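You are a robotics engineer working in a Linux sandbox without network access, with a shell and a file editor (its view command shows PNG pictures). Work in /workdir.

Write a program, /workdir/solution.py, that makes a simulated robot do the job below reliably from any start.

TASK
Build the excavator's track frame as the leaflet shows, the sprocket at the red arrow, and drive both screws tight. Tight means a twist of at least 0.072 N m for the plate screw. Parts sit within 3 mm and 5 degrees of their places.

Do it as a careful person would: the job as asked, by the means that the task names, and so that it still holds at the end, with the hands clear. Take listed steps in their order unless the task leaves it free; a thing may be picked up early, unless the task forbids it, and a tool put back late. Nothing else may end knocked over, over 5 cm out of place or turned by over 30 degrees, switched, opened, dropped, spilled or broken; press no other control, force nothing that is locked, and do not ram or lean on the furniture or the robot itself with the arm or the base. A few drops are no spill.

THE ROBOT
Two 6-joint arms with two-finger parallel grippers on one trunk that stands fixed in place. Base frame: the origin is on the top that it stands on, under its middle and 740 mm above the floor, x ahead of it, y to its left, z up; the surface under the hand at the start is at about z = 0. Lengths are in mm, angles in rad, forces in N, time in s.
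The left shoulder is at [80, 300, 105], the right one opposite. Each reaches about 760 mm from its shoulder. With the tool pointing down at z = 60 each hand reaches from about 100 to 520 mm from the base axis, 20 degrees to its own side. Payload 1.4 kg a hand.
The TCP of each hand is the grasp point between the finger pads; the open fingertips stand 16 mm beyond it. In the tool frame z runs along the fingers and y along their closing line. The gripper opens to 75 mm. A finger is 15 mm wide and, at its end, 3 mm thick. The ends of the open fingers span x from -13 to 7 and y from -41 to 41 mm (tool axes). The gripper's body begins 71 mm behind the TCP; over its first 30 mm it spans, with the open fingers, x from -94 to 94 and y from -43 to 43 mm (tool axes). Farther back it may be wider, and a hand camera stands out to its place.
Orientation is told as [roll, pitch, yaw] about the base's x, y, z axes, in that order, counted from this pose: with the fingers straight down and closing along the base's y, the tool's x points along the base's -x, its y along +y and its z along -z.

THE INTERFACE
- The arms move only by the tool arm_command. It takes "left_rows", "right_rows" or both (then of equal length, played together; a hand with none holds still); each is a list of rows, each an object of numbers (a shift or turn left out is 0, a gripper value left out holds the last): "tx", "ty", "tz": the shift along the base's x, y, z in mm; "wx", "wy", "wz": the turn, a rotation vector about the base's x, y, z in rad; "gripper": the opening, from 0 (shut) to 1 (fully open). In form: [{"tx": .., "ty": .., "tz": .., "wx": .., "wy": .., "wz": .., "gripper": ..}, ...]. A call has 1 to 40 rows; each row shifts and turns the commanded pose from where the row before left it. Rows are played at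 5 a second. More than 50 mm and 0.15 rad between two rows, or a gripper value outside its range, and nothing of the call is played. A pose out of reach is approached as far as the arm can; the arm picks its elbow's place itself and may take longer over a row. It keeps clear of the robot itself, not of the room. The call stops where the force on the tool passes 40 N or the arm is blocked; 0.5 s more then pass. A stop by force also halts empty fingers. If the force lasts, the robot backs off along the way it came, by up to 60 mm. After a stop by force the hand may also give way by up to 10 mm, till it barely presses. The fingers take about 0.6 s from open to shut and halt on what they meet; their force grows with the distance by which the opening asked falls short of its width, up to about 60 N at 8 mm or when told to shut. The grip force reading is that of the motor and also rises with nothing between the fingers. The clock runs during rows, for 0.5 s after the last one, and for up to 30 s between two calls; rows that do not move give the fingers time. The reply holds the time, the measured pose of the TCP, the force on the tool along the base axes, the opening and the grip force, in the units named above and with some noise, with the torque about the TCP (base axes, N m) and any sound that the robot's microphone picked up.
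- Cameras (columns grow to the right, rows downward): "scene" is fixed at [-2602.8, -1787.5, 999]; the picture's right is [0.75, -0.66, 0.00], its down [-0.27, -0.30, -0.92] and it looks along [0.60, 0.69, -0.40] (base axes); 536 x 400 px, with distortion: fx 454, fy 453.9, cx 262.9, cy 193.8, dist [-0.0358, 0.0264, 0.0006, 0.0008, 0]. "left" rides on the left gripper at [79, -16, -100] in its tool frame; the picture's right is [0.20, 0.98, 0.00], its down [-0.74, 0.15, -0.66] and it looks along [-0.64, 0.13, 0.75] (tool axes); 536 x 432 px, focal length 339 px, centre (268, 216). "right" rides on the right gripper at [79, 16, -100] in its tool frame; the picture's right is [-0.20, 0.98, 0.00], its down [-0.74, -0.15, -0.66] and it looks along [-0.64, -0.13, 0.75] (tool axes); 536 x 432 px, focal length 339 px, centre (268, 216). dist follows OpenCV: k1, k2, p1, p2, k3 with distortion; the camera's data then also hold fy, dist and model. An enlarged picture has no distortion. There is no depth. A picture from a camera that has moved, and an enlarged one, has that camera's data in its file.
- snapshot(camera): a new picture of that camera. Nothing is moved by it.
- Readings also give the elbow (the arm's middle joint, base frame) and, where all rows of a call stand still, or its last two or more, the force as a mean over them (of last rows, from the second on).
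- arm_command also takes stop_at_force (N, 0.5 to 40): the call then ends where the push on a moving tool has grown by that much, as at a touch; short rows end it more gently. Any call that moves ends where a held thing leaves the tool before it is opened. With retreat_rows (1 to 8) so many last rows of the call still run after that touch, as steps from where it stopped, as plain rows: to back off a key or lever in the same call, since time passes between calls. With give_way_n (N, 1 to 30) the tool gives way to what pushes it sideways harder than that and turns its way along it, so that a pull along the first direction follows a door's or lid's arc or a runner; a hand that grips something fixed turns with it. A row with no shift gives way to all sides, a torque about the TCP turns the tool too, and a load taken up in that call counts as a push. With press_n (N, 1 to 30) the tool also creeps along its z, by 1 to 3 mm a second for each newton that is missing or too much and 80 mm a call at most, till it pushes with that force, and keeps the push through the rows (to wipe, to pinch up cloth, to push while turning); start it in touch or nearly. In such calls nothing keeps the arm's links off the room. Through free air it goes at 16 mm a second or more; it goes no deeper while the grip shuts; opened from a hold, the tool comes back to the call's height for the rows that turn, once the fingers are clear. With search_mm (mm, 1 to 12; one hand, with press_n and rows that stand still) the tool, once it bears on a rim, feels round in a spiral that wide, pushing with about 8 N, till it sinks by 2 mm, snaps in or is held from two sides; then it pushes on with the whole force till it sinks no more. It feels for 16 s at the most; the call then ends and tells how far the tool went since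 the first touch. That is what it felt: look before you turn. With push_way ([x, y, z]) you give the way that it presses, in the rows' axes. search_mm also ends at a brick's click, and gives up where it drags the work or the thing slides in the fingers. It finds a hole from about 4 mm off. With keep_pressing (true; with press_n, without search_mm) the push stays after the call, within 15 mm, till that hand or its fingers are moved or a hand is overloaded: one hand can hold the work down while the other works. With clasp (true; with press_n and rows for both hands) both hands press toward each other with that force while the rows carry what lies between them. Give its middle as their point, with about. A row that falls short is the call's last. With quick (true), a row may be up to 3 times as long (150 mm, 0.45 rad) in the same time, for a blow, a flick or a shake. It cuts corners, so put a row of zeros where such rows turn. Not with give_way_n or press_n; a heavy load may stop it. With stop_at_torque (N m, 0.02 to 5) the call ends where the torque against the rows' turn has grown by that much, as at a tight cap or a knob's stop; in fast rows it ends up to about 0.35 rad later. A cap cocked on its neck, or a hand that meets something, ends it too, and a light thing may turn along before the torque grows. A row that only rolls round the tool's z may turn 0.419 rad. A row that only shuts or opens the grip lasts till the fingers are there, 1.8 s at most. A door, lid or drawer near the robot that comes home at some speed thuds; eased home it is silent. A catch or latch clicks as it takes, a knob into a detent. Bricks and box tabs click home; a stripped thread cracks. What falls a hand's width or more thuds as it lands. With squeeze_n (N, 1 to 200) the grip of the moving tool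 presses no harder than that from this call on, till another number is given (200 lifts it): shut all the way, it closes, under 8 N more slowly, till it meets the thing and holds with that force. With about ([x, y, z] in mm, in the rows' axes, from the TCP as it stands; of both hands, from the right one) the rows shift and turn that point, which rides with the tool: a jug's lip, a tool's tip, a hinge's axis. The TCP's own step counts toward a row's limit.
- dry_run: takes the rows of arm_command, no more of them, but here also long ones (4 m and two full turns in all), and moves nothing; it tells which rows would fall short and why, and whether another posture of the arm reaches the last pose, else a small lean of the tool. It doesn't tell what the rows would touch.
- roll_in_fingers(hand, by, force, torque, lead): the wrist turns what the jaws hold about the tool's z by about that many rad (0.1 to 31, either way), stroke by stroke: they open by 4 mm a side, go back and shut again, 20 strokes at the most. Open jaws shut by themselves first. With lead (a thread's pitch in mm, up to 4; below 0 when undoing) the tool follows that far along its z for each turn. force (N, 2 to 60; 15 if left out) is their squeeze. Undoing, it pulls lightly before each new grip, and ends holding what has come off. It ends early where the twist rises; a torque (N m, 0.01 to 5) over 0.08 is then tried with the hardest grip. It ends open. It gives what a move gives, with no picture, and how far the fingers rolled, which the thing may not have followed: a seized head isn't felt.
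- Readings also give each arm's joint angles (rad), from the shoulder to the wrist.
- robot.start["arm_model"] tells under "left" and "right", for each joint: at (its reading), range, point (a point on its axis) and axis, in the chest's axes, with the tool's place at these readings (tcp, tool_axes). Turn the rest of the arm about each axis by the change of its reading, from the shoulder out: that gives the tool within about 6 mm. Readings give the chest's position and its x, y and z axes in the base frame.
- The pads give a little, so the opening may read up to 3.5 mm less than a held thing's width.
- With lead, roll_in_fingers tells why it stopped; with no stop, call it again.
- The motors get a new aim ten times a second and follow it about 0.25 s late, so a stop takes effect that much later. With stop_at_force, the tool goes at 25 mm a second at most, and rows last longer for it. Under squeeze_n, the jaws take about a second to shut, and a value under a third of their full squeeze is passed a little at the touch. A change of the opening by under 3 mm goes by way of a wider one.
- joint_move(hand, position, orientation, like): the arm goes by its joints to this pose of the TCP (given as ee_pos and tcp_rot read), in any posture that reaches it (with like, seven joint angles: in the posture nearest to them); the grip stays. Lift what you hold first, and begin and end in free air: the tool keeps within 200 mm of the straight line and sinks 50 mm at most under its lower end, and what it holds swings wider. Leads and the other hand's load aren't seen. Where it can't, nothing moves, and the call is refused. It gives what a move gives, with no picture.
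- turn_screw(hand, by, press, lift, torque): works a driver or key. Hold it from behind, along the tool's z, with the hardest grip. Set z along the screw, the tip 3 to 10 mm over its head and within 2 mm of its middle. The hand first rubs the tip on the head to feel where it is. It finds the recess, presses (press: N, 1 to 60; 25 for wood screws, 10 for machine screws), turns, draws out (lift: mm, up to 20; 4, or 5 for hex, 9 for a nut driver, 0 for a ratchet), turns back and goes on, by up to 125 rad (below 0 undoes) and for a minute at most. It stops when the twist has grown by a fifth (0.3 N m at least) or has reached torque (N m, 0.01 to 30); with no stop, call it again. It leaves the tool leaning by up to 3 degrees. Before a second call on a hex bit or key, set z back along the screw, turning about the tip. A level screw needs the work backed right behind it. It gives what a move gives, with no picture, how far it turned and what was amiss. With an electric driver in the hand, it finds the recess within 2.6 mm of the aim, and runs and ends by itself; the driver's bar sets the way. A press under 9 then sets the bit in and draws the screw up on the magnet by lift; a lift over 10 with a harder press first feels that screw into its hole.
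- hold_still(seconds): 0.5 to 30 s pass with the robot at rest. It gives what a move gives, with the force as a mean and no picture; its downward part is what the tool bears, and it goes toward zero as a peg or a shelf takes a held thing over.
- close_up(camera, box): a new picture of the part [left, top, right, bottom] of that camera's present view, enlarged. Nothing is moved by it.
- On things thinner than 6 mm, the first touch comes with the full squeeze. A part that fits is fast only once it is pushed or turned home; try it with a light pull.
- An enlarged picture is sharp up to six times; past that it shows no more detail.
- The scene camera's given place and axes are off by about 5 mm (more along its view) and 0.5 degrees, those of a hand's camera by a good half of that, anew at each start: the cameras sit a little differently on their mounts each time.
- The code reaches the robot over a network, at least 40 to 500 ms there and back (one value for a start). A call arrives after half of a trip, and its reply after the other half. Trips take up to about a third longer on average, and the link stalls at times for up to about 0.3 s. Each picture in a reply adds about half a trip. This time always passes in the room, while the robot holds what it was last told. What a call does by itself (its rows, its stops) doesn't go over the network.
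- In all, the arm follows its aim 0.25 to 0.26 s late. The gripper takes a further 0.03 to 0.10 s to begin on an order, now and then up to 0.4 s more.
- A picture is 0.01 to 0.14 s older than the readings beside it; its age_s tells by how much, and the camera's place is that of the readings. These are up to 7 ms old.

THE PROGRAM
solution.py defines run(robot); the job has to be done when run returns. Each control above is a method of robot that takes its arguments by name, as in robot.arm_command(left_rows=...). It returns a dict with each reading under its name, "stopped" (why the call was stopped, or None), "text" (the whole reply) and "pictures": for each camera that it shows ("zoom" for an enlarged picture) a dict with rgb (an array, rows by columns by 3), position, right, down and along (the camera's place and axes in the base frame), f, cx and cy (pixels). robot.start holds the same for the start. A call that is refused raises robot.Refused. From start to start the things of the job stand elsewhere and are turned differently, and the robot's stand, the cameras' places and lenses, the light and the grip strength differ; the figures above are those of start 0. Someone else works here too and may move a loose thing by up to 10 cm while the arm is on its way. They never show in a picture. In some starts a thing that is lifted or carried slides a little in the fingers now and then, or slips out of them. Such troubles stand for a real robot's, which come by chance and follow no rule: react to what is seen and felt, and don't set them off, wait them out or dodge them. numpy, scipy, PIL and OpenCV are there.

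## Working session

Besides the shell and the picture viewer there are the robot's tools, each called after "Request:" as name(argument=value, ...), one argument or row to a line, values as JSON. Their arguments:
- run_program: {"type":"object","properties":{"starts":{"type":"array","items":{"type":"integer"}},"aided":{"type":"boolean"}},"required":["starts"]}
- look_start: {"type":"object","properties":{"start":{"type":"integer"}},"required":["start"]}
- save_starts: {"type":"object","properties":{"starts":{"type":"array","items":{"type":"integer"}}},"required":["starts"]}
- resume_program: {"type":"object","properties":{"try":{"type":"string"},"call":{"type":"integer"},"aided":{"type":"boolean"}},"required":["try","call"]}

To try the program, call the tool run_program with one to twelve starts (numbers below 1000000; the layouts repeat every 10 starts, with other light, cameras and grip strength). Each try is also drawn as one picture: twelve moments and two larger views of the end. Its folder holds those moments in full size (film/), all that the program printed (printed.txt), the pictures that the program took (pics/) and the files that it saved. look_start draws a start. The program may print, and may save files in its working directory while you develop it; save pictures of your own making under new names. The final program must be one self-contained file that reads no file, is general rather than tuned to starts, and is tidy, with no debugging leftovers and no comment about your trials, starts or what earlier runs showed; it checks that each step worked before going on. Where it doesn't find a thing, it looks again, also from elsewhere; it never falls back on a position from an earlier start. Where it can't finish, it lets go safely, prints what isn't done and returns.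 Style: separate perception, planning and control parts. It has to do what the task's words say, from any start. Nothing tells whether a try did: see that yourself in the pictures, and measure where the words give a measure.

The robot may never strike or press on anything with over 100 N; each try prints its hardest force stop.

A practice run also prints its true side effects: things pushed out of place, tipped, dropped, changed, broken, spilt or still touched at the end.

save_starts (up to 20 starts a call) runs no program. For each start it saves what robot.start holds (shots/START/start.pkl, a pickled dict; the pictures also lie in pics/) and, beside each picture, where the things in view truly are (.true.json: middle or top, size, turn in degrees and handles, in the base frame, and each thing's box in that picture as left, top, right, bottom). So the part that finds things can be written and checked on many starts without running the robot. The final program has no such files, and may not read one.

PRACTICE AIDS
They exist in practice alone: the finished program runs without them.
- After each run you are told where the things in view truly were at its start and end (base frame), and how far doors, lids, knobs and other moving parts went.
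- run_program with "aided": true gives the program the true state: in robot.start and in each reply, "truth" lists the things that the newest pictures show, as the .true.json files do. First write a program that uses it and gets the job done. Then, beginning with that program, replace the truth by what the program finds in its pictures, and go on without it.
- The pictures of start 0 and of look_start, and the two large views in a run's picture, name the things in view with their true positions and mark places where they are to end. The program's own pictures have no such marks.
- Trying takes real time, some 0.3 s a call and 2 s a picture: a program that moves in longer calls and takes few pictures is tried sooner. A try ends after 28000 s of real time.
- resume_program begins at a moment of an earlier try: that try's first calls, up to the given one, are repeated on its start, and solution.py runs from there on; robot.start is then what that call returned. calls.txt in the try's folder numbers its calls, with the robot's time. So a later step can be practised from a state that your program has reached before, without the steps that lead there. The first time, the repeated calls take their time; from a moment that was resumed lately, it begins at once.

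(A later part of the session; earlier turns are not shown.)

Request:
resume_program(
  try="049_start45",
  call=1322,
  aided=true,
)

```text
start 45: the program ran to its end; ended at 2150 s after 1098 calls; force stops 0; side effects: none; picture: runs/050_start45/film.png
truly, at the start (base frame, mm): track frame middle [35.0, -124.0, 18.0], turned 175.0 degrees; side plate middle [265.0, -63.0, 16.0], turned -93.0 degrees; plate screw middle [348.0, -279.0, 8.0], turned 124.0 degrees; plate screw middle [355.0, -380.0, 8.0], turned 179.0 degrees; track frame leaflet middle [499.0, -153.0, 133.0], turned -96.0 degrees; screw block middle [280.0, -295.0, 10.0], turned -90.0 degrees; box of shims middle [558.0, 247.0, 25.0], turned -88.0 degrees; box of track bolts middle [550.0, 383.0, 29.0], turned -89.0 degrees; electric cross screwdriver middle [207.0, -445.0, 159.0], turned -65.0 degrees; tool block middle [225.0, -482.0, 35.0], turned -65.0 degrees; cross screwdriver middle [243.0, -520.0, 101.0], turned -65.0 degrees
truly, at the end (base frame, mm): track frame middle [36.0, -123.0, 18.0], turned 174.0 degrees; idler wheel middle [-85.0, -110.0, 18.0], turned -119.0 degrees; side plate middle [35.0, -123.0, 31.0], turned 174.0 degrees; plate screw middle [65.0, -136.0, 29.0], turned -125.0 degrees; electric cross screwdriver middle [209.0, -443.0, 159.0], turned -65.0 degrees; cross screwdriver middle [243.0, -520.0, 101.0], turned -65.0 degrees; tool block middle [225.0, -482.0, 35.0], turned -65.0 degrees; screw block middle [280.0, -295.0, 10.0], turned -90.0 degrees; box of track bolts middle [550.0, 383.0, 29.0], turned -89.0 degrees
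.1 yaw 174.4 share 0.85 n 143
    fit_on_pin plate screw off [-0.2 -0.1 -0.8] lean 1.4 share 0.87 n 75
    twirl stop False twist 0.08 opening 7.6
[151][152]    fit_lying side plate [  35.  -122.    29.1] lean 0.1 yaw 174.4 share 0.80 n 134
    fit_on_pin plate screw off [-0.2 -0.3 -1. ] lean 1.5 share 0.86 n 74
  ! right 2099.3 stopped in row 5 (right hand): the torque grew by the amount asked; the commanded pose is now the measured one ['stopped in row 5 (right hand): the torque grew by the amount asked; the commanded pose is now the measured one']
    twirl stop True twist -0.07 opening 7.6
[153][154]    fit_lying side plate [  34.4 -121.7   28.8] lean 0.1 yaw 174.5 share 0.81 n 139
    fit_on_pin plate screw off [-0.1 -0.2 -1. ] lean 1.6 share 0.88 n 76
  ! right 2109.4 stopped in row 3 (right hand): the torque grew by the amount asked; the commanded pose is now the measured one ['stopped in row 3 (right hand): the torque grew by the amount asked; the commanded pose is now the measured one']
    twirl stop True twist -0.06 opening 7.6
[155][156]    fit_lying side plate [  35.1 -121.6   28.8] lean 0.1 yaw 174.3 share 0.83 n 142
    fit_on_pin plate screw off [-0.2 -0.3 -1.1] lean 1.5 share 0.86 n 74
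== 16 trying screw 1 once more call 1040 sim 2114.4 real 2074
    plan_stroke 1.80
[157]    fit_lying side plate [  34.1 -122.4   28.8] lean 0.1 yaw 174.6 share 0.90 n 215
[158][159]    fit_lying side plate [  34.3 -122.4   28.9] lean 0.1 yaw 174.6 share 0.85 n 206
    fit_on_pin plate screw off [ 0.3  0.2 -0.3] lean 1.2 share 0.74 n 64
  ! right 2128.4 stopped in row 3 (right hand): the torque grew by the amount asked; the commanded pose is now the measured one ['stopped in row 3 (right hand): the torque grew by the amount asked; the commanded pose is now the measured one']
    twirl stop True twist -0.11 opening 7.4
[160][161]    fit_lying side plate [  34.3 -122.3   29. ] lean 0.1 yaw 174.5 share 0.84 n 207
    fit_on_pin plate screw off [ 0.3  0.1 -0.2] lean 1.2 share 0.76 n 65
  ! right 2135.9 stopped in row 3 (right hand): the torque grew by the amount asked; the commanded pose is now the measured one ['stopped in row 3 (right hand): the torque grew by the amount asked; the commanded pose is now the measured one']
    twirl stop True twist -0.05 opening 7.4
[162][163]    fit_lying side plate [  34.2 -122.6   28.8] lean 0.1 yaw 174.8 share 0.85 n 208
    fit_on_pin plate screw off [ 0.3  0.2 -0.3] lean 1.3 share 0.79 n 68
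UNDONE [] sim 2150.2 real 2129
```

View /workdir/runs/050_start45/film.png

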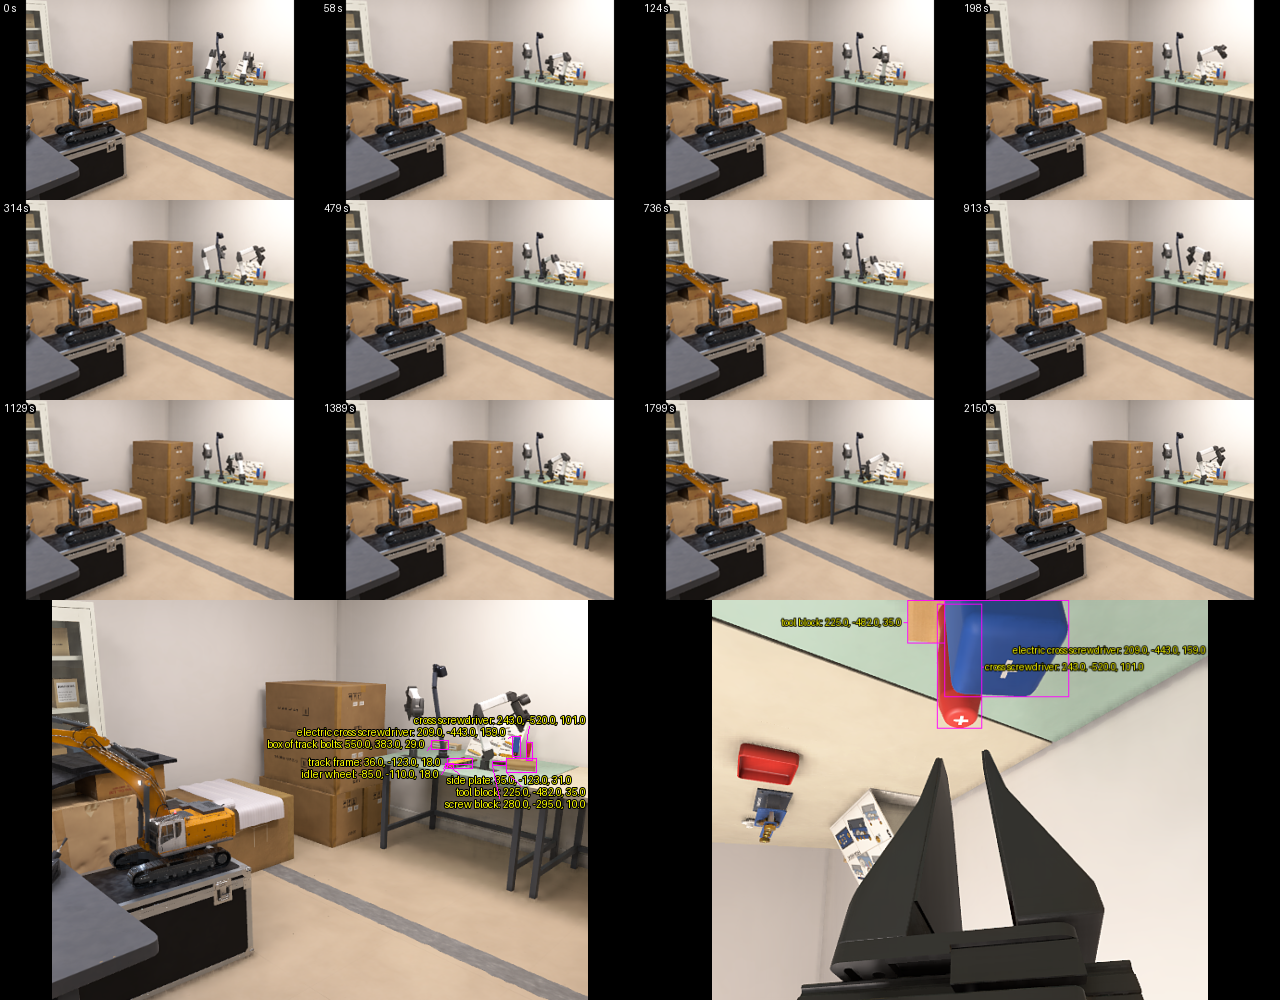

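```bash
cd /workdir; cat runs/050_start45/printed.txt | cut -c1-200 | head -150; ls runs/050_start45 runs/050_start45/film
```

```text
== 11 laying the side plate on call 0 sim 1122.3 real 0
    plan_plate_hold [-46.   0.  14.] 0
[0]    fit_lying side plate [263.7 -62.3  14.3] lean 0.1 yaw -93.3 share 0.93 n 182
[1]    fit_lying side plate [264.  -62.6  13.4] lean 0.1 yaw -93.3 share 0.93 n 182
    lower left -0.3 miss [0.2 0.5 0.3] F 0.8
    grip opening 55.6
[2][3]    fit_lying track frame [  33.2 -123.3   -0. ] lean 0.0 yaw 175.3 share 0.92 n 33
    lower left -0.1 miss [0.3 0.2 0.1] F 2.8
[4]    fit_lying side plate [  32.9 -123.7   29.6] lean 0.3 yaw 175.3 share 0.90 n 174
== 12 setting screw 1 call 57 sim 1170.0 real 62
    route DIRECT 12 right [ 355. -380.    8.] lies False pick q [-0.3   0.42  1.73  1.05  1.55  0.27] yaw -30 gap 18 merit 21+10 tilt 0.00 put q [ 1.41 -0.21  2.31  1.1   1.54  0.15] gap 3 at [  62. -
[5]    fit_lying plate screw [ 354.1 -381.    -1.8] lean 0.2 yaw 0.0 share 0.98 n 130
[6]    fit_lying plate screw [ 354.4 -379.6   -1.6] lean 0.3 yaw 0.0 share 0.85 n 114
    lower left -0.0 miss [ 0.1 -0.9  0. ] F 0.5
    grip opening 7.6
[7]    fit_held plate screw moved [ 0.   0.3 -1.2] lean 1.6 share 0.68 n 51
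[8]    fit_lying side plate [  33.2 -123.3   28.5] lean 1.2 yaw 175.3 share 0.86 n 260
[9]    fit_held plate screw moved [-0.2 -0.1  0.4] lean 0.4 share 0.75 n 56
[10]    fit_lying side plate [  33.6 -123.    28.4] lean 1.4 yaw 175.2 share 0.93 n 237
[11]    fit_held plate screw moved [-0.2 -0.   0.3] lean 0.5 share 0.73 n 55
[12]    fit_lying side plate [  34.7 -123.4   28.7] lean 1.5 yaw 175.0 share 0.89 n 219
[13]    fit_held plate screw moved [-0.4 -0.1  0.7] lean 0.4 share 0.71 n 53
[14]    fit_lying side plate [  33.6 -123.5   28.9] lean 1.6 yaw 175.4 share 0.93 n 217
    lower left -0.7 miss [-0.6 -0.6  0.7] F 5.8
[15]    fit_held plate screw moved [ 1.8 -0.  -1.1] lean 3.5 share 0.79 n 44
[16][17]    fit_lying side plate [  34.1 -123.8   29.2] lean 1.6 yaw 175.3 share 0.87 n 203
    fit_on_pin plate screw off [-0.2  0.3  3.9] lean 2.9 share 0.79 n 84
== 13 setting screw 2 call 170 sim 1238.3 real 171
    route DIRECT 11 right [ 347. -278.    7.] lies False pick q [ 0.15  0.32  1.87  1.01  1.55 -0.67] yaw 49 gap 15 merit 20+8 tilt 0.00 put q [ 1.65 -0.23  2.32  1.11  1.54  0.81] gap 3 at [  -3. -13
[18]    fit_lying plate screw [ 346.8 -276.5   -1.8] lean 0.1 yaw 0.0 share 0.85 n 112
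[19]    fit_lying plate screw [ 347.  -277.7   -1.8] lean 0.2 yaw 0.0 share 0.73 n 98
    lower left 0.3 miss [ 1.1  0.5 -0.3] F 1.4
    grip opening 7.6
[20]    fit_held plate screw moved [ 0.9 -0.2 -1.6] lean 1.0 share 0.74 n 60
[21]    fit_lying side plate [  34.  -122.9   29.2] lean 1.8 yaw 175.3 share 0.97 n 165
[22]    fit_held plate screw moved [ 0.5  0.1 -0.8] lean 0.3 share 0.68 n 56
[23]    fit_lying side plate [  34.3 -123.    28.4] lean 1.7 yaw 175.1 share 0.99 n 137
[24]    fit_held plate screw moved [ 0.2  0.  -0.3] lean 0.5 share 0.72 n 59
[25]    fit_lying side plate [  34.  -123.5   28.8] lean 1.8 yaw 175.2 share 0.99 n 129
    lower left 0.2 miss [ 0.4 -0.  -0.2] F 5.0
[26]    fit_held plate screw moved [ 1.6  0.2 -1.2] lean 2.5 share 0.88 n 49
[27][28]    fit_lying side plate [  34.6 -122.5   29.1] lean 1.8 yaw 175.1 share 0.84 n 124
    fit_on_pin plate screw off [-0.1 -0.   4.7] lean 2.4 share 0.84 n 90
== 14 driving screw 1 call 253 sim 1298.8 real 277
    plan_stroke 1.80
[29]    fit_lying side plate [  34.1 -123.2   28.4] lean 1.7 yaw 175.2 share 0.88 n 215
[30][31]    fit_lying side plate [  33.9 -123.3   28.6] lean 1.6 yaw 175.2 share 0.84 n 206
    fit_on_pin plate screw off [-0.3  0.   4.1] lean 2.5 share 0.79 n 85
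    twirl stop False twist 0.08 opening 7.6
[32][33]    fit_lying side plate [  34.3 -123.1   28.9] lean 1.6 yaw 175.3 share 0.84 n 208
    fit_on_pin plate screw off [-0.4  0.1  3.8] lean 2.4 share 0.79 n 84
    twirl stop False twist 0.06 opening 7.6
[34][35]    fit_lying side plate [  34.  -123.2   28.7] lean 1.5 yaw 175.2 share 0.85 n 207
    fit_on_pin plate screw off [-0.3  0.1  3.5] lean 2.6 share 0.81 n 87
    twirl stop False twist 0.04 opening 7.8
[36][37]    fit_lying side plate [  33.9 -123.4   28.7] lean 1.6 yaw 175.5 share 0.83 n 204
    fit_on_pin plate screw off [-0.1  0.2  3.6] lean 2.5 share 0.78 n 83
    twirl stop False twist 0.08 opening 7.8
[38][39]    fit_lying side plate [  34.5 -123.    28.9] lean 1.6 yaw 175.2 share 0.86 n 212
    fit_on_pin plate screw off [-0.3  0.2  2.9] lean 2.6 share 0.72 n 77
    twirl stop False twist 0.06 opening 7.6
[40][41]    fit_lying side plate [  33.9 -123.3   28.8] lean 1.6 yaw 175.3 share 0.85 n 209
    fit_on_pin plate screw off [-0.2  0.1  2.8] lean 2.5 share 0.77 n 83
    twirl stop False twist -0.02 opening 7.8
[42][43]    fit_lying side plate [  34.6 -123.1   28.8] lean 1.6 yaw 175.3 share 0.87 n 213
    fit_on_pin plate screw off [-0.5  0.2  2.6] lean 2.4 share 0.80 n 86
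    twirl stop False twist 0.06 opening 7.8
[44][45]    fit_lying side plate [  34.9 -123.2   29. ] lean 1.6 yaw 175.1 share 0.86 n 213
    fit_on_pin plate screw off [-0.4  0.2  2.3] lean 2.5 share 0.79 n 84
    twirl stop False twist 0.04 opening 7.8
[46][47]    fit_lying side plate [  34.7 -123.1   28.5] lean 1.6 yaw 175.2 share 0.83 n 203
    fit_on_pin plate screw off [-0.3  0.1  2.3] lean 2.6 share 0.78 n 83
    twirl stop False twist 0.05 opening 7.6
[48][49]    fit_lying side plate [  34.5 -123.4   28.9] lean 1.5 yaw 175.3 share 0.84 n 206
    fit_on_pin plate screw off [-0.4  0.2  2. ] lean 2.6 share 0.79 n 85
    twirl stop False twist 0.07 opening 7.6
[50][51]    fit_lying side plate [  33.8 -123.3   28.8] lean 1.6 yaw 175.3 share 0.84 n 206
    fit_on_pin plate screw off [-0.1  0.1  2.1] lean 2.7 share 0.74 n 79
    twirl stop False twist 0.06 opening 7.8
[52][53]    fit_lying side plate [  35.2 -123.5   28.9] lean 1.6 yaw 175.0 share 0.84 n 208
    fit_on_pin plate screw off [-0.3  0.1  1.9] lean 2.7 share 0.81 n 88
    twirl stop False twist 0.04 opening 7.6
[54][55]    fit_lying side plate [  34.1 -123.7   28.8] lean 1.5 yaw 175.3 share 0.86 n 210
    fit_on_pin plate screw off [-0.3  0.2  1.5] lean 2.7 share 0.77 n 83
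    twirl stop False twist 0.1 opening 7.6
[56][57]    fit_lying side plate [  34.3 -123.6   28.9] lean 1.6 yaw 175.4 share 0.84 n 208
    fit_on_pin plate screw off [-0.   0.2  1.6] lean 2.7 share 0.77 n 83
    twirl stop False twist 0.06 opening 8.0
[58][59]    fit_lying side plate [  34.2 -123.7   28.9] lean 1.7 yaw 175.3 share 0.84 n 207
    fit_on_pin plate screw off [0.1 0.1 1.4] lean 2.9 share 0.82 n 88
    twirl stop False twist 0.06 opening 7.8
[60][61]    fit_lying side plate [  34.2 -123.7   28.7] lean 1.6 yaw 175.4 share 0.84 n 207
    fit_on_pin plate screw off [0.  0.2 1. ] lean 2.8 share 0.80 n 86
    twirl stop False twist 0.06 opening 7.8
[62][63]    fit_lying side plate [  34.1 -123.8   28.7] lean 1.6 yaw 175.4 share 0.80 n 195
    fit_on_pin plate screw off [0.1 0.1 1. ] lean 2.7 share 0.81 n 88
    twirl stop False twist 0.09 opening 7.6
[64][65]    fit_lying side plate [  33.9 -123.8   28.9] lean 1.6 yaw 175.4 share 0.84 n 206
    fit_on_pin plate screw off [0.1 0.1 0.8] lean 2.6 share 0.78 n 83
    twirl stop False twist 0.04 opening 7.8
[66][67]    fit_lying side plate [  34.  -123.6   28.7] lean 1.6 yaw 175.4 share 0.83 n 204
    fit_on_pin plate screw off [-0.   0.1  0.9] lean 2.2 share 0.81 n 87
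    twirl stop False twist 0.05 opening 7.8
[68][69]    fit_lying side plate [  34.4 -123.5   28.8] lean 1.6 yaw 175.3 share 0.84 n 206
    fit_on_pin plate screw off [0.2 0.2 0.3] lean 2.2 share 0.78 n 69
    twirl stop False twist 0.1 opening 7.6
[70][71]    fit_lying side plate [  34.2 -123.5   28.9] lean 1.6 yaw 175.3 share 0.85 n 208
    fit_on_pin plate screw off [0.  0.2 0.3] lean 2.1 share 0.76 n 67
    twirl stop False twist 0.07 opening 7.8
[72][73]    fit_lying side plate [  33.9 -123.5   29.1] lean 0.6 yaw 175.5 share 0.87 n 213
    fit_on_pin plate screw off [ 0.2  0.3 -0.5] lean 1.8 share 0.78 n 67
  ! right 1601.9 stopped in row 9 (right hand): the torque grew by the amount asked; the commanded pose is now the measured one ['stopped in row 9 (right hand): the torque grew by the amount asked; th
    twirl stop True twist -0.1 opening 7.8
[74][75]    fit_lying side plate [  34.6 -123.4   29. ] lean 0.1 yaw 175.1 share 0.84 n 207
    fit_on_pin plate screw off [ 0.3  0.1 -0.1] lean 1.4 share 0.78 n 67
  ! right 1610.7 stopped in row 3 (right hand): the torque grew by the amount asked; the commanded pose is now the measured one ['stopped in row 3 (right hand): the torque grew by the amount asked; th
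    twirl stop True twist -0.06 opening 7.6
[76][77]    fit_lying side plate [  34.  -123.6   28.9] lean 0.1 yaw 175.4 share 0.86 n 211
    fit_on_pin plate screw off [ 0.3  0.2 -0.2] lean 1.2 share 0.77 n 66
== 15 driving screw 2 call 530 sim 1615.9 real 921
    plan_stroke 1.05
[78]    fit_lying side plate [  34.6 -122.6   28.9] lean 0.1 yaw 175.1 share 0.87 n 132
[79][80]    fit_lying side plate [  34.6 -122.6   29. ] lean 0.1 yaw 175.0 share 0.84 n 144
    fit_on_pin plate screw off [ 0. -0.  4.] lean 1.3 share 0.78 n 84
    twirl stop False twist 0.12 opening 7.6
[81][82]    fit_lying side plate [  34.4 -123.    28.7] lean 0.1 yaw 175.0 share 0.85 n 145
    fit_on_pin plate screw off [ 0.1 -0.   4.1] lean 1.1 share 0.73 n 79
    twirl stop False twist 0.05 opening 7.8
[83][84]    fit_lying side plate [  34.9 -122.6   29.1] lean 0.1 yaw 175.0 share 0.87 n 150
    fit_on_pin plate screw off [0.1 0.  4.1] lean 0.7 share 0.75 n 80
    twirl stop False twist 0.07 opening 7.8
[85][86]    fit_lying side plate [  34.6 -122.4   29. ] lean 0.1 yaw 175.0 share 0.88 n 150
    fit_on_pin plate screw off [0.  0.  3.8] lean 1.0 share 0.74 n 80
    twirl stop False twist 0.08 opening 7.6
[87][88]    fit_lying side plate [  35.1 -122.5   28.9] lean 0.1 yaw 174.9 share 0.85 n 143
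    fit_on_pin plate screw off [-0.  -0.   3.6] lean 0.9 share 0.77 n 82
    twirl stop False twist 0.04 opening 7.8
[89][90]    fit_lying side plate [  34.  -122.4   29.2] lean 0.2 yaw 175.1 share 0.88 n 149
    fit_on_pin plate screw off [-0.2 -0.1  3.3] lean 1.4 share 0.81 n 87
    twirl stop False twist 0.08 opening 7.8
[91][92]    fit_lying side plate [  34.  -122.4   29. ] lean 0.3 yaw 175.1 share 0.85 n 143
    fit_on_pin plate screw off [-0.1  0.   3.2] lean 1.5 share 0.78 n 83
    twirl stop False twist 0.05 opening 7.6
[93][94]    fit_lying side plate [  33.7 -122.4   29.1] lean 0.2 yaw 175.0 share 0.85 n 142
    fit_on_pin plate screw off [ 0.1 -0.   3. ] lean 1.2 share 0.79 n 84
    twirl stop False twist 0.06 opening 7.8
[95][96]    fit_lying side plate [  34.  -122.4   29.2] lean 0.3 yaw 175.0 share 0.84 n 142
    fit_on_pin plate screw off [-0.  -0.   2.9] lean 1.6 share 0.78 n 84
    twirl stop False twist 0.05 opening 7.8
[97][98]    fit_lying side plate [  34.1 -122.2   29.1] lean 0.2 yaw 174.8 share 0.85 n 146
runs/050_start45:
calls.txt
ck_11.pkl
ck_12.pkl
ck_13.pkl
ck_14.pkl
ck_15.pkl
ck_16.pkl
film
film.png
log.pkl
pics
printed.txt
solution.py

runs/050_start45/film:
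00_0s.png
01_58s.png
02_124s.png
03_198s.png
04_314s.png
05_479s.png
06_736s.png
07_913s.png
08_1129s.png
09_1389s.png
10_1799s.png
11_2150s.png
```

```bash
cd /workdir/dev; cat build.py; cat ../src/a_geometry.py ../src/c_arm.py
```

```text
import glob,re,sys
out=[]
for f in sorted(glob.glob('/workdir/src/[a-z]_*.py')):
    s=re.sub(r'^from [a-z]_\w+ import \*\n','',open(f).read(),flags=re.M)
    out.append(s.strip('\n')+'\n')
open('/workdir/dev/built.py','w').write('\n\n'.join(out))
if len(sys.argv)>1: open('/workdir/solution.py','w').write('\n\n'.join(out))
"""Builds the excavator's track frame as its leaflet shows and drives both screws tight.

Parts of this file: geometry, the known shapes, the arm model, perception, planning, control, the job.
Lengths are in mm and angles in rad.  A pose is a 4 x 4 matrix.
"""
import itertools
import re
from contextlib import suppress
from dataclasses import dataclass
from enum import Enum
from functools import cache, cached_property, partial

import cv2
import numpy as np
from scipy.spatial import ConvexHull
from scipy.spatial.transform import Rotation

# ======================================================================================================
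# Geometry
# ======================================================================================================

UP = np.array([0.0, 0.0, 1.0])
FINGERS_DOWN = np.diag([-1.0, 1.0, -1.0])


def unit(v):
    return v / np.maximum(np.linalg.norm(v, axis=-1, keepdims=True), 1e-12)


def norm(v):
    return float(np.linalg.norm(v))


def wrap(angle):
    return (angle + np.pi) % (2 * np.pi) - np.pi


def cross(a, b):
    return np.array([a[1] * b[2] - a[2] * b[1], a[2] * b[0] - a[0] * b[2], a[0] * b[1] - a[1] * b[0]])


def turn(vector):
    """The rotation matrix of a rotation vector."""
    x, y, z = vector
    angle = (x * x + y * y + z * z) ** 0.5
    if angle < 1e-12:
        return np.eye(3)
    k = np.array([[0, -z, y], [z, 0, -x], [-y, x, 0]]) / angle
    return np.eye(3) + np.sin(angle) * k + (1 - np.cos(angle)) * k @ k


def turn_of(matrix):
    """The rotation vector of a rotation matrix."""
    return Rotation.from_matrix(matrix[:3, :3]).as_rotvec()


def turn_between(a, b):
    """The least rotation that takes direction a to direction b."""
    axis = cross(a, b)
    return turn(unit(axis) * np.arctan2(norm(axis), np.dot(a, b)))


def pose(position=(0, 0, 0), rotation=None):
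    result = np.eye(4)
    result[:3, 3] = position
    if rotation is not None:
        result[:3, :3] = rotation
    return result


def flat_pose(x, y, yaw=0.0, z=0.0):
    return pose((x, y, z), turn((0, 0, yaw)))


def inverse(p):
    return pose(-p[:3, :3].T @ p[:3, 3], p[:3, :3].T)


def apply(p, points):
    return np.asarray(points, float) @ p[:3, :3].T + p[:3, 3]


def shifted(p, shift):
    return pose(p[:3, 3] + shift, p[:3, :3])


def turned_about(point, rotation):
    return pose(point - rotation @ point, rotation)


def nudged(p, step):
    """The pose shifted by step[:3] and turned about its own origin by step[3:]."""
    return pose(p[:3, 3] + step[:3], turn(step[3:]) @ p[:3, :3])


def difference(a, b):
    """The step that nudges pose b onto pose a."""
    return np.concatenate([a[:3, 3] - b[:3, 3], turn_of(a[:3, :3] @ b[:3, :3].T)])


def yaw_of(p):
    return float(np.arctan2(p[1, 0], p[0, 0]))


def lean_of(p):
    return float(np.arccos(np.clip(p[2, 2], -1, 1)))


def heading(angle):
    return np.array([np.cos(angle), np.sin(angle), 0.0])


def hand_rotation(yaw, tilt=0.0, roll=0.0):
    """Fingers down and the camera facing along yaw, then the tips swung forward by tilt and sideways by roll."""
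    return turn((0, 0, yaw)) @ turn((0, -tilt, 0)) @ FINGERS_DOWN @ turn((roll, 0, 0))


def hand_yaw(tool):
    return float(np.arctan2(-tool[0, 1], tool[1, 1]))


def levelled(p, z):
    return flat_pose(*p[:2, 3], yaw_of(p), z)


def upright(part, point, axis=UP):
    """The part's pose with its foot at the point, turned as little as possible to stand along the axis."""
    return pose(point, turn_between(part[:3, 2], axis) @ part[:3, :3])


def at_distance(p, eye, distance):
    """The pose slid along the line of sight until it is that far from the eye."""
    return pose(eye + distance * unit(p[:3, 3] - eye), p[:3, :3])
from a_geometry import *
# ======================================================================================================
# The arm model
# ======================================================================================================

JOINTS = [0, 1, 3, 4, 5, 6]
FINGERTIP = np.array([0.0, 0.0, 16.0])


def read_tool(reply, side):
    angles = reply[side + "_tcp_rot"]
    return pose(reply[side + "_ee_pos"], Rotation.from_euler("xyz", angles).as_matrix() @ FINGERS_DOWN)


def read_joints(reply, side):
    return np.array(reply[side + "_joint angles"])[JOINTS]


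def read_camera(picture):
    axes = np.array([picture["right"], picture["down"], picture["along"]]).T
    return pose(picture["position"], Rotation.from_matrix(axes).as_matrix())


@dataclass
class Posture:
    """A point on and the direction of each joint's axis, and the torque that the arm's weight puts on it."""
    points: np.ndarray
    axes: np.ndarray
    torques: np.ndarray

    @property
    def leans(self):
        """To which side of its slack each joint is pressed, from -1 to 1."""
        return np.tanh(8 * self.torques)


class ArmModel:
    """An arm's kinematics, and what is known of the errors between its motor readings and where it really is.

    leeway is a function that asks the robot how much room it leaves the tool between two sets of joint readings;
    failed holds the joint readings of grasps that did not work out.
    """

    OFFSET, GIVE, SLACK = slice(0, 6), slice(6, 12), slice(12, 18)
    BASE_TURN, BASE_SHIFT, TOOL_SHIFT, CAMERA_TURN = slice(18, 21), slice(21, 24), slice(24, 27), slice(27, 30)
    ERROR_SPREAD = np.r_[np.radians([2, 1.5, 1.5, 2.5, 2.5, 2.5]), np.radians([0.01, 0.06, 0.08, 0.3, 0.6, 0.8]),
                         np.radians([0.01, 0.1, 0.1, 0.15, 0.15, 0.15]), np.radians([0.5, 1.5, 0.01]), 8, 8, 0.7,
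                         [1.5] * 3, [0.006] * 3]
    USUAL_ERRORS = np.r_[np.zeros(6), np.radians([0, 0.06, 0.06, 0.45, 0.8, 0]), np.zeros(18)]

    def __init__(self, start, side, leeway=None):
        self.leeway, self.failed = leeway, []
        model = start["arm_model"][side]
        chest = pose(start["chest position"], np.array(start["chest axes"]).T)
        self.rest = np.array(model["at"])[JOINTS]
        self.low, self.high = np.array(model["range"])[JOINTS].T
        self.points = apply(chest, model["point"])[JOINTS]
        self.axes = unit(np.array(model["axis"])[JOINTS] @ chest[:3, :3].T)
        self.rest_tool = chest @ pose(model["tcp"], Rotation.from_matrix(np.array(model["tool_axes"]).T).as_matrix())
        self.base = self.points[0] * [1, 1, 0]
        self.sense = np.sign(self.axes[0, 2])
        self.given_mount = inverse(read_tool(start, side)) @ read_camera(start["pictures"][side])
        self.mount = self.given_mount
        self.errors = self.USUAL_ERRORS
        self.certainty = np.diag(1 / self.ERROR_SPREAD ** 2)

    def forward(self, q):
        """The tool's pose as it is read at these joint readings, and the joints' points and axes."""
        rotation, shift = np.eye(3), np.zeros(3)
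        points, axes = np.empty((6, 3)), np.empty((6, 3))
        for i in range(6):
            points[i], axes[i] = rotation @ self.points[i] + shift, rotation @ self.axes[i]
            rotation = rotation @ turn(self.axes[i] * (q[i] - self.rest[i]))
            shift = points[i] - rotation @ self.points[i]
        return pose(shift, rotation) @ self.rest_tool, points, axes

    def posture(self, q):
        tool, points, axes = self.forward(q)
        masses = np.array([(points[1] + points[2]) / 2, (points[2] + points[3]) / 2, points[4],
                           apply(tool, (-30, 0, -110))])
        weights = np.array([13.7, 9.8, 7.8, 8.8]) / 1000
        carried = np.array([1, 2, 4, 5]) >= np.arange(6)[:, None]
        arms = masses - points[:, None]
        moments = arms[..., 0] * axes[:, None, 1] - arms[..., 1] * axes[:, None, 0]
        return Posture(points, axes, (moments * carried) @ weights)

    def base_error(self):
        return shifted(turned_about(self.points[0], turn(self.errors[self.BASE_TURN])), self.errors[self.BASE_SHIFT])

    def joint_errors(self, posture):
        return self.errors[self.OFFSET] + self.errors[self.GIVE] * posture.torques + self.errors[self.SLACK] * posture.leans

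    def bend(self, posture):
        motion = self.base_error()
        for point, axis, angle in zip(posture.points, posture.axes, self.joint_errors(posture)):
            motion = motion @ turned_about(point, turn(axis * angle))
        return motion

    def real(self, posture, reading):
        """Where the tool is when it is read so."""
        return self.bend(posture) @ reading @ pose(self.errors[self.TOOL_SHIFT])

    def reading(self, posture, tool):
        """How the tool is read when it is there."""
        return inverse(self.bend(posture)) @ tool @ pose(-self.errors[self.TOOL_SHIFT])

    def real_at(self, q):
        return self.real(self.posture(q), self.forward(q)[0])

    @property
    def camera_on_tool(self):
        return turned_about(FINGERTIP, turn(self.errors[self.CAMERA_TURN])) @ self.mount

    def sensitivity(self, posture, tool, point):
        """How each error shifts and turns a thing that the camera sees at this point."""
        def about(centres, axes):
            return np.hstack([np.cross(axes, point - centres), axes])

        joints = about(posture.points, posture.axes)
        return np.vstack([joints, joints * posture.torques[:, None], joints * posture.leans[:, None],
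                          about(self.points[0], np.eye(3)), np.eye(3, 6), tool[:3, :3].T @ np.eye(3, 6),
                          about(apply(tool, FINGERTIP), tool[:3, :3].T)]).T

    def azimuth(self, point):
        return float(np.arctan2(point[1] - self.base[1], point[0] - self.base[0]))

    def radius(self, point):
        return norm(np.asarray(point)[:2] - self.base[:2])

    def solve(self, tool, near=None, margin=0.03):
        """The joint readings that really put the tool there, or None where it is out of reach."""
        tool = inverse(self.base_error()) @ tool @ pose(-self.errors[self.TOOL_SHIFT])
        if near is None:
            azimuth = self.azimuth(apply(tool, (-43, 0, -166)))
            roll = wrap(azimuth - hand_yaw(tool))
            near = np.array([self.sense * azimuth, 0.4, 1.6, 1.0, np.pi / 2, self.sense * roll])
        q = np.array(near, float)
        weights = np.array([1, 1, 1, 200, 200, 200])
        for _ in range(20):
            now, points, axes = self.forward(q)
            miss = difference(tool, now) * weights
            if norm(miss) < 0.05:
                q = q - self.joint_errors(self.posture(q))
                return q if np.all((q > self.low + margin) & (q < self.high - margin)) else None
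            jacobian = np.vstack([np.cross(axes, now[:3, 3] - points).T, 200 * axes.T])
            step = np.linalg.solve(jacobian.T @ jacobian + np.eye(6), jacobian.T @ miss)
            q = np.clip(q + step * min(1, 0.6 / np.abs(step).max()), self.low - 0.3, self.high + 0.3)
        return None
```

```bash
cd /workdir/dev; cat ../src/i_job.py | head -330
```

```text
from h_bench import *
# ======================================================================================================
# Control: picking parts up and getting them to where they belong
# ======================================================================================================


def poised(load, tool, foot, axis=UP):
    """The pose close to that of the tool in which the load stands along the axis with its foot at that point."""
    return upright(tool @ load.pose, foot, axis) @ inverse(load.pose)


class Mode(Enum):
    DIRECT = "carried straight to its place"
    RELAY = "carried to a spot on the way there"
    SHOVE = "pushed out of a place where it can't be gripped"


@dataclass
class Route:
    """What a hand does next to get a part to its place."""
    hand: Hand
    thing: Thing
    transfer: Transfer
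    merit: float
    mode: Mode = Mode.DIRECT


class Handler(Scout):
    """Picks loose parts up, sets them down and hands them on from arm to arm."""

    def __init__(self, robot):
        super().__init__(robot)
        self.hand, self.grasp, self.last_place = self.hands[0], None, None
        self.setbacks_with_load = 0

    def approach(self, hand, grasp):
        self.hand, self.grasp = hand, grasp
        self.travel(hand, grasp.postures[0], grasp.opening)

    def reach_for(self, hand, thing, grasp):
        """Brings the hand down to a grasp at a part, following what the camera shows; returns the correction."""
        shape, plate, correction = thing.shape, self.bench.plate, pose()
        turns = np.radians(np.arange(-24, 25, 6)) if thing.lies else shape.turns
        self.last_place = thing.middle
        self.approach(hand, grasp)
        self.bench.forget(thing.middle)
        for height, reach, within in ((45, 20, 3.0), (6, 4, 0.5)):
            middle = thing.middle
            hand.go(raised_to(correction @ grasp.tool, thing.hull[:, 2].max() + height), 12, within)
            view = hand.look(middle, 2 * (max(shape.radius, 12 * thing.lies) + reach) + 25)
            fit = fit_lying([view], shape, thing.pose, reach, turns, [(PLATE, plate.pose)] if plate else [])
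            if not fit.good:
                self.bench.miss(thing)
                raise Setback(f"the {shape.name} isn't where it was seen")
            swing = turn(UP * (top_heading(fit.pose) - top_heading(thing.pose)) * thing.lies)
            thing.pose = fit.pose if thing.lies else upright(fit.pose, fit.pose[:3, 3])
            correction = shifted(turned_about(middle, swing), thing.middle - middle) @ correction
        left = hand.lower(correction @ grasp.tool)
        if left > 3:
            raise Setback(f"something is in the way at the {shape.name}")
        if left < -1.5:
            hand.settle(correction @ grasp.tool, 1.8)
        return correction

    def pick(self, hand, thing, grasp):
        self.reach_for(hand, thing, grasp)
        held = inverse(hand.tool) @ thing.pose
        held[1, 3] -= apply(held, UP * thing.shape.grip_level)[1]
        hand.grip(55 if thing.shape is SCREW else 30)
        hand.load, self.setbacks_with_load = Thing(thing.shape, held), 0
        if not hand.holds:
            raise Setback(f"the fingers missed the {thing.shape.name}")
        if thing.shape is SCREW and not thing.lies:
            hand.draw_out(SCREW_LENGTH)
        hand.rise()

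    def shove(self, hand, thing, transfer):
        """Pushes a part over the table; it then has to be found anew."""
        correction = self.reach_for(hand, thing, transfer.pick)
        first, last = correction @ transfer.pick.tool, correction @ transfer.put.tool
        hand.line(last, 4)
        hand.line(shifted(last, 6 * unit((first - last)[:3, 3]) + 2 * UP), 4)
        hand.rise(stride=6)

    def measure_load(self, hand, others=(), keep_depth=False):
        """Measures how the part sits between the fingers; returns the picture."""
        shape = hand.load.shape
        view = hand.look(apply(hand.carried, UP * shape.height / 3), 2 * shape.radius + 34)
        fit = fit_held(view, shape, hand.carried, others)
        if not fit.good:
            raise Setback(f"the {shape.name} isn't seen between the fingers")
        seen = at_distance(fit.pose, view.eye, norm(hand.carried[:3, 3] - view.eye)) if keep_depth else fit.pose
        hand.load.pose = inverse(view.tool) @ seen
        return view

    def set_down(self, hand, grasp):
        """Sets the load on the table at that grasp; it then has to be found anew."""
        def aim(height):
            return shifted(grasp.tool, (height - apply(grasp.tool @ load.pose, load.shape.hull)[:, 2].min()) * UP)

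        load = hand.load
        self.approach(hand, grasp)
        hand.go(aim(8), 10, 1.0)
        hand.lower(aim(-0.5), lean=3.0)
        self.last_place = hand.carried[:3, 3]
        hand.open(pick_opening(load.shape))
        hand.rise(stride=6)

    def spots(self, near):
        """Free places on the table where a part can be left for either arm, the handiest first."""
        spots = self.bench.free_spots(38)
        reach = [np.abs(np.linalg.norm(spots - hand.arm.base, axis=1) - 330) for hand in self.ready]
        return spots[np.argsort(np.max(reach, axis=0) + 0.1 * np.linalg.norm(spots - near, axis=1))][:90:3]

    def put_aside(self, hand):
        """Leaves the load on a free place, standing if it can."""
        for lean, spot in itertools.product((hand.load.shape.safe_lean, np.pi), self.spots(hand.carried[:3, 3])):
            if put := plan_put(hand.arm, hand.load, spot, self.columns(hand), lean):
                return self.set_down(hand, put)
        raise Setback(f"there is no place to leave the {hand.load.shape.name}")

    def transfer(self, hand, thing, foot, lean=0.0):
        if hand.arm.radius(thing.middle) > REACH:
            return None
        self.make_ready(hand, pick_opening(thing.shape))
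        return plan_transfer(hand.arm, thing, foot, self.columns(hand, thing.middle), self.columns(hand, foot), lean)

    def direct_route(self, things, foot):
        """The best route that brings one of these parts straight to that point, or None."""
        best = None
        for hand in self.ready:
            if not (best and best.merit > FAIR_MERIT):
                transfers = [(thing, self.transfer(hand, thing, foot)) for thing in things]
                best = best_of([best] + [Route(hand, thing, way, way.merit) for thing, way in transfers if way])
        return best

    def relay_route(self, things, foot):
        """The best route that first leaves one of these parts where it is taken on from more easily, or None."""
        self.park()
        best, spots = None, self.spots(foot)
        onward = ((spot, self.direct_route([Thing(things[0].shape, pose(spot))], foot)) for spot in spots[:12])
        for spot, route in itertools.islice(((spot, route) for spot, route in onward if route), 4):
            for hand, thing in itertools.product(self.ready, things):
                if way := self.transfer(hand, thing, spot, thing.shape.safe_lean * thing.lies):
                    best = best_of([best, Route(hand, thing, way, rating(way.merit, route.merit) - RELAY_COST, Mode.RELAY)])
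            if best and best.merit > FAIR_MERIT - RELAY_COST:
                break
        for spot, hand, thing in itertools.product(spots[:8], self.ready, things):
            if thing.lies and not (best and best.merit > FAIR_MERIT - 2 * RELAY_COST):
                way = plan_turning(hand.arm, thing, spot, self.columns(hand, thing.middle))
                best = best_of([best, way and Route(hand, thing, way, way.merit - 2 * RELAY_COST, Mode.RELAY)])
        return best

    def slanted_route(self, things, foot):
        """The best route that takes one of these parts out of a cramped place with a slanted grasp, or None."""
        best = None
        for hand, thing in itertools.product(self.ready, things):
            if thing.shape in SLIM_PARTS and not thing.lies and hand.arm.radius(thing.middle) < REACH:
                self.make_ready(hand, pick_opening(thing.shape))
                if way := plan_slanted(hand.arm, thing, self.spots(foot), self.columns(hand, thing.middle)):
                    best = best_of([best, Route(hand, thing, way, way.merit - RELAY_COST, Mode.RELAY)])
        return best

    def shoving_route(self, things):
        """The best route that pushes one of these parts to where it has more room, or None."""
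        best = None
        for hand, thing in itertools.product(self.ready, things):
            if not (best and best.merit > FAIR_MERIT) and hand.arm.radius(thing.middle) < REACH:
                self.make_ready(hand, thing.column[2])
                if way := plan_shove(hand.arm, thing, self.columns(hand, thing.middle)):
                    best = best_of([best, Route(hand, thing, way, way.merit, Mode.SHOVE)])
        return best

    def route(self, things, foot):
        """The best route for one of these parts, or None; the second arm is called in where the first has no fair one."""
        best = self.direct_route(things, foot)
        if not (best and best.merit > FAIR_MERIT):
            best = best_of([best, self.relay_route(things, foot)])
        if not (best and best.merit > FAIR_MERIT - RELAY_COST) and len(self.ready) < len(self.hands):
            self.prepare(self.hands[1])
            return self.route(things, foot)
        if not (best and best.merit > POOR_MERIT):
            best = best_of([best, self.slanted_route(things, foot), self.shoving_route(things)])
        return best if best and best.merit > LEAST_MERIT else None

    def follow(self, route):
        if route.mode is Mode.SHOVE:
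            return self.shove(route.hand, route.thing, route.transfer)
        self.pick(route.hand, route.thing, route.transfer.pick)
        if route.mode is Mode.RELAY:
            self.set_down(route.hand, route.transfer.put)

    def fetch(self, shape, foot):
        """Gets a part of that shape into a hand, over that point; returns the hand and the grasp that sets it there."""
        bench = self.bench
        for _ in range(7):
            if load := self.hand.load:
                usable = load.shape is shape and self.setbacks_with_load < 3
                if put := usable and plan_put(self.hand.arm, load, foot, self.columns(self.hand, foot)):
                    self.approach(self.hand, put)
                    return self.hand, put
                self.put_aside(self.hand)
            self.take_stock([shape], self.last_place)
            things = [thing for thing in bench.loose if thing.shape is shape]
            if not things:
                bench.doubt()
                raise Setback(f"no {shape.name} is to be seen", weight=3)
            if route := self.route(things, foot):
                self.follow(route)
            else:
                bench.mistaken += [thing.hull for thing in things]
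                bench.loose = [thing for thing in bench.loose if thing not in things]
        raise Setback(f"no {shape.name} can be brought to its place", weight=2)


# ======================================================================================================
# The job
# ======================================================================================================

PATIENCE = 8


class Builder(Handler):
    """Takes the leaflet's steps in their order."""

    def steps(self):
        """Each step as its name and the function that takes it."""
        yield "finding the frame and the parts", self.survey
        for number, seat in enumerate(SEATS, 1):
            yield f"fitting part {number} ({seat.shape.name})", partial(self.mount, seat)
        yield "laying the side plate on", self.lay_plate
        for number, post in enumerate(POSTS, 1):
            yield f"setting screw {number}", partial(self.set_screw, post)
        for number, post in enumerate(POSTS, 1):
            yield f"driving screw {number}", partial(self.drive_screw, post)
        yield "trying screw 1 once more", partial(self.drive_screw, POSTS[0])

    def build(self):
        """Takes all steps; returns the names of those that aren't done."""
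        steps = list(self.steps())
        while steps and self.persist(*steps[0]):
            steps.pop(0)
        self.withdraw()
        return [name for name, _ in steps]

    def persist(self, name, step):
        patience = PATIENCE
        while patience > 0:
            try:
                if patience < PATIENCE:
                    self.recover()
                step()
                self.grasp = None
                return True
            except Setback as setback:
                print(f"Setback in {name}: {setback}")
                patience -= setback.weight
        return False

    def free_hands(self):
        """Opens fingers that are down and hold nothing, and lifts both hands."""
        for hand in self.hands:
            hand.rest()
            if not hand.holds and apply(hand.tool, FINGERTIP)[2] < TRAVEL_LEVEL - 10:
                hand.open(min(hand.opening + 6, FULL_OPENING))
            hand.load = hand.load if hand.holds else None
            hand.rise(stride=5)

    def recover(self):
        """Gets clear after a setback, and looks where the frame and the plate are now."""
        bench = self.bench
        if self.grasp:
            self.hand.arm.failed.append(self.grasp.postures[-1])
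        self.grasp = None
        if self.hand.load:
            self.last_place = self.hand.carried[:3, 3]
            self.setbacks_with_load += 1
            if self.hand.load.shape is PLATE:
                bench.plate = Thing(PLATE, levelled(self.hand.carried, REST_LEVEL))
        self.free_hands()
        if self.hand.load and self.hand.load.shape is PLATE:
            self.put_plate_back(self.hand)
        if self.hand in self.ready:
            for sheet in bench.sheets[bench.plate_on:]:
                self.find_again(self.hand, sheet)

    def withdraw(self):
        """Leaves what a hand still holds on the table, and parks both arms."""
        with suppress(Setback):
            self.free_hands()
            if self.hand.load and self.hand.load.shape is PLATE:
                self.put_plate_back(self.hand)
            elif self.hand.load:
                self.put_aside(self.hand)
        with suppress(Setback):
            self.park()

    def survey(self):
        if not self.ready:
            self.unfold()
        for hand in self.hands:
            if len(self.bench.sheets) < 2 or not self.ready:
                self.prepare(hand)
        if len(self.bench.sheets) < 2:
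            raise Setback("the frame or the side plate isn't to be seen")
        self.take_stock(PARTS)

    def measure(self, hand, sheet, close=None):
        """Measures the frame or the plate under the hand, in a wide picture and a close one from the same place."""
        others = [(hand.load.shape, hand.carried)] if hand.load else []
        views = [hand.look()] + [close] * bool(close)
        fit = fit_lying(views, sheet.shape, sheet.pose, 10, np.radians(np.arange(-4.5, 5, 1.5)), others)
        if not fit.good:
            raise Setback(f"the {sheet.shape.name} isn't where it was")
        self.bench.note(sheet, fit.pose)

    def let_go_near(self, point):
        """Whether the last part left the fingers over that point."""
        return not self.hand.load and self.last_place is not None and norm((self.last_place - point)[:2]) < 25

    def mount(self, seat):
        """Puts a part on its seat, unless one that slipped has landed there."""
        frame = self.bench.frame
        frame.pose = levelled(frame.pose, 0.0)
        point = apply(frame.pose, (*seat.at, seat.level))
        if not (self.let_go_near(point) and self.is_seated(self.hand, seat)):
            self.slide_on(*self.fetch(seat.shape, point), seat)
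            if not self.is_seated(self.hand, seat):
                raise Setback(f"the {seat.shape.name} isn't down on its seat")
        self.bench.fill(seat)
```

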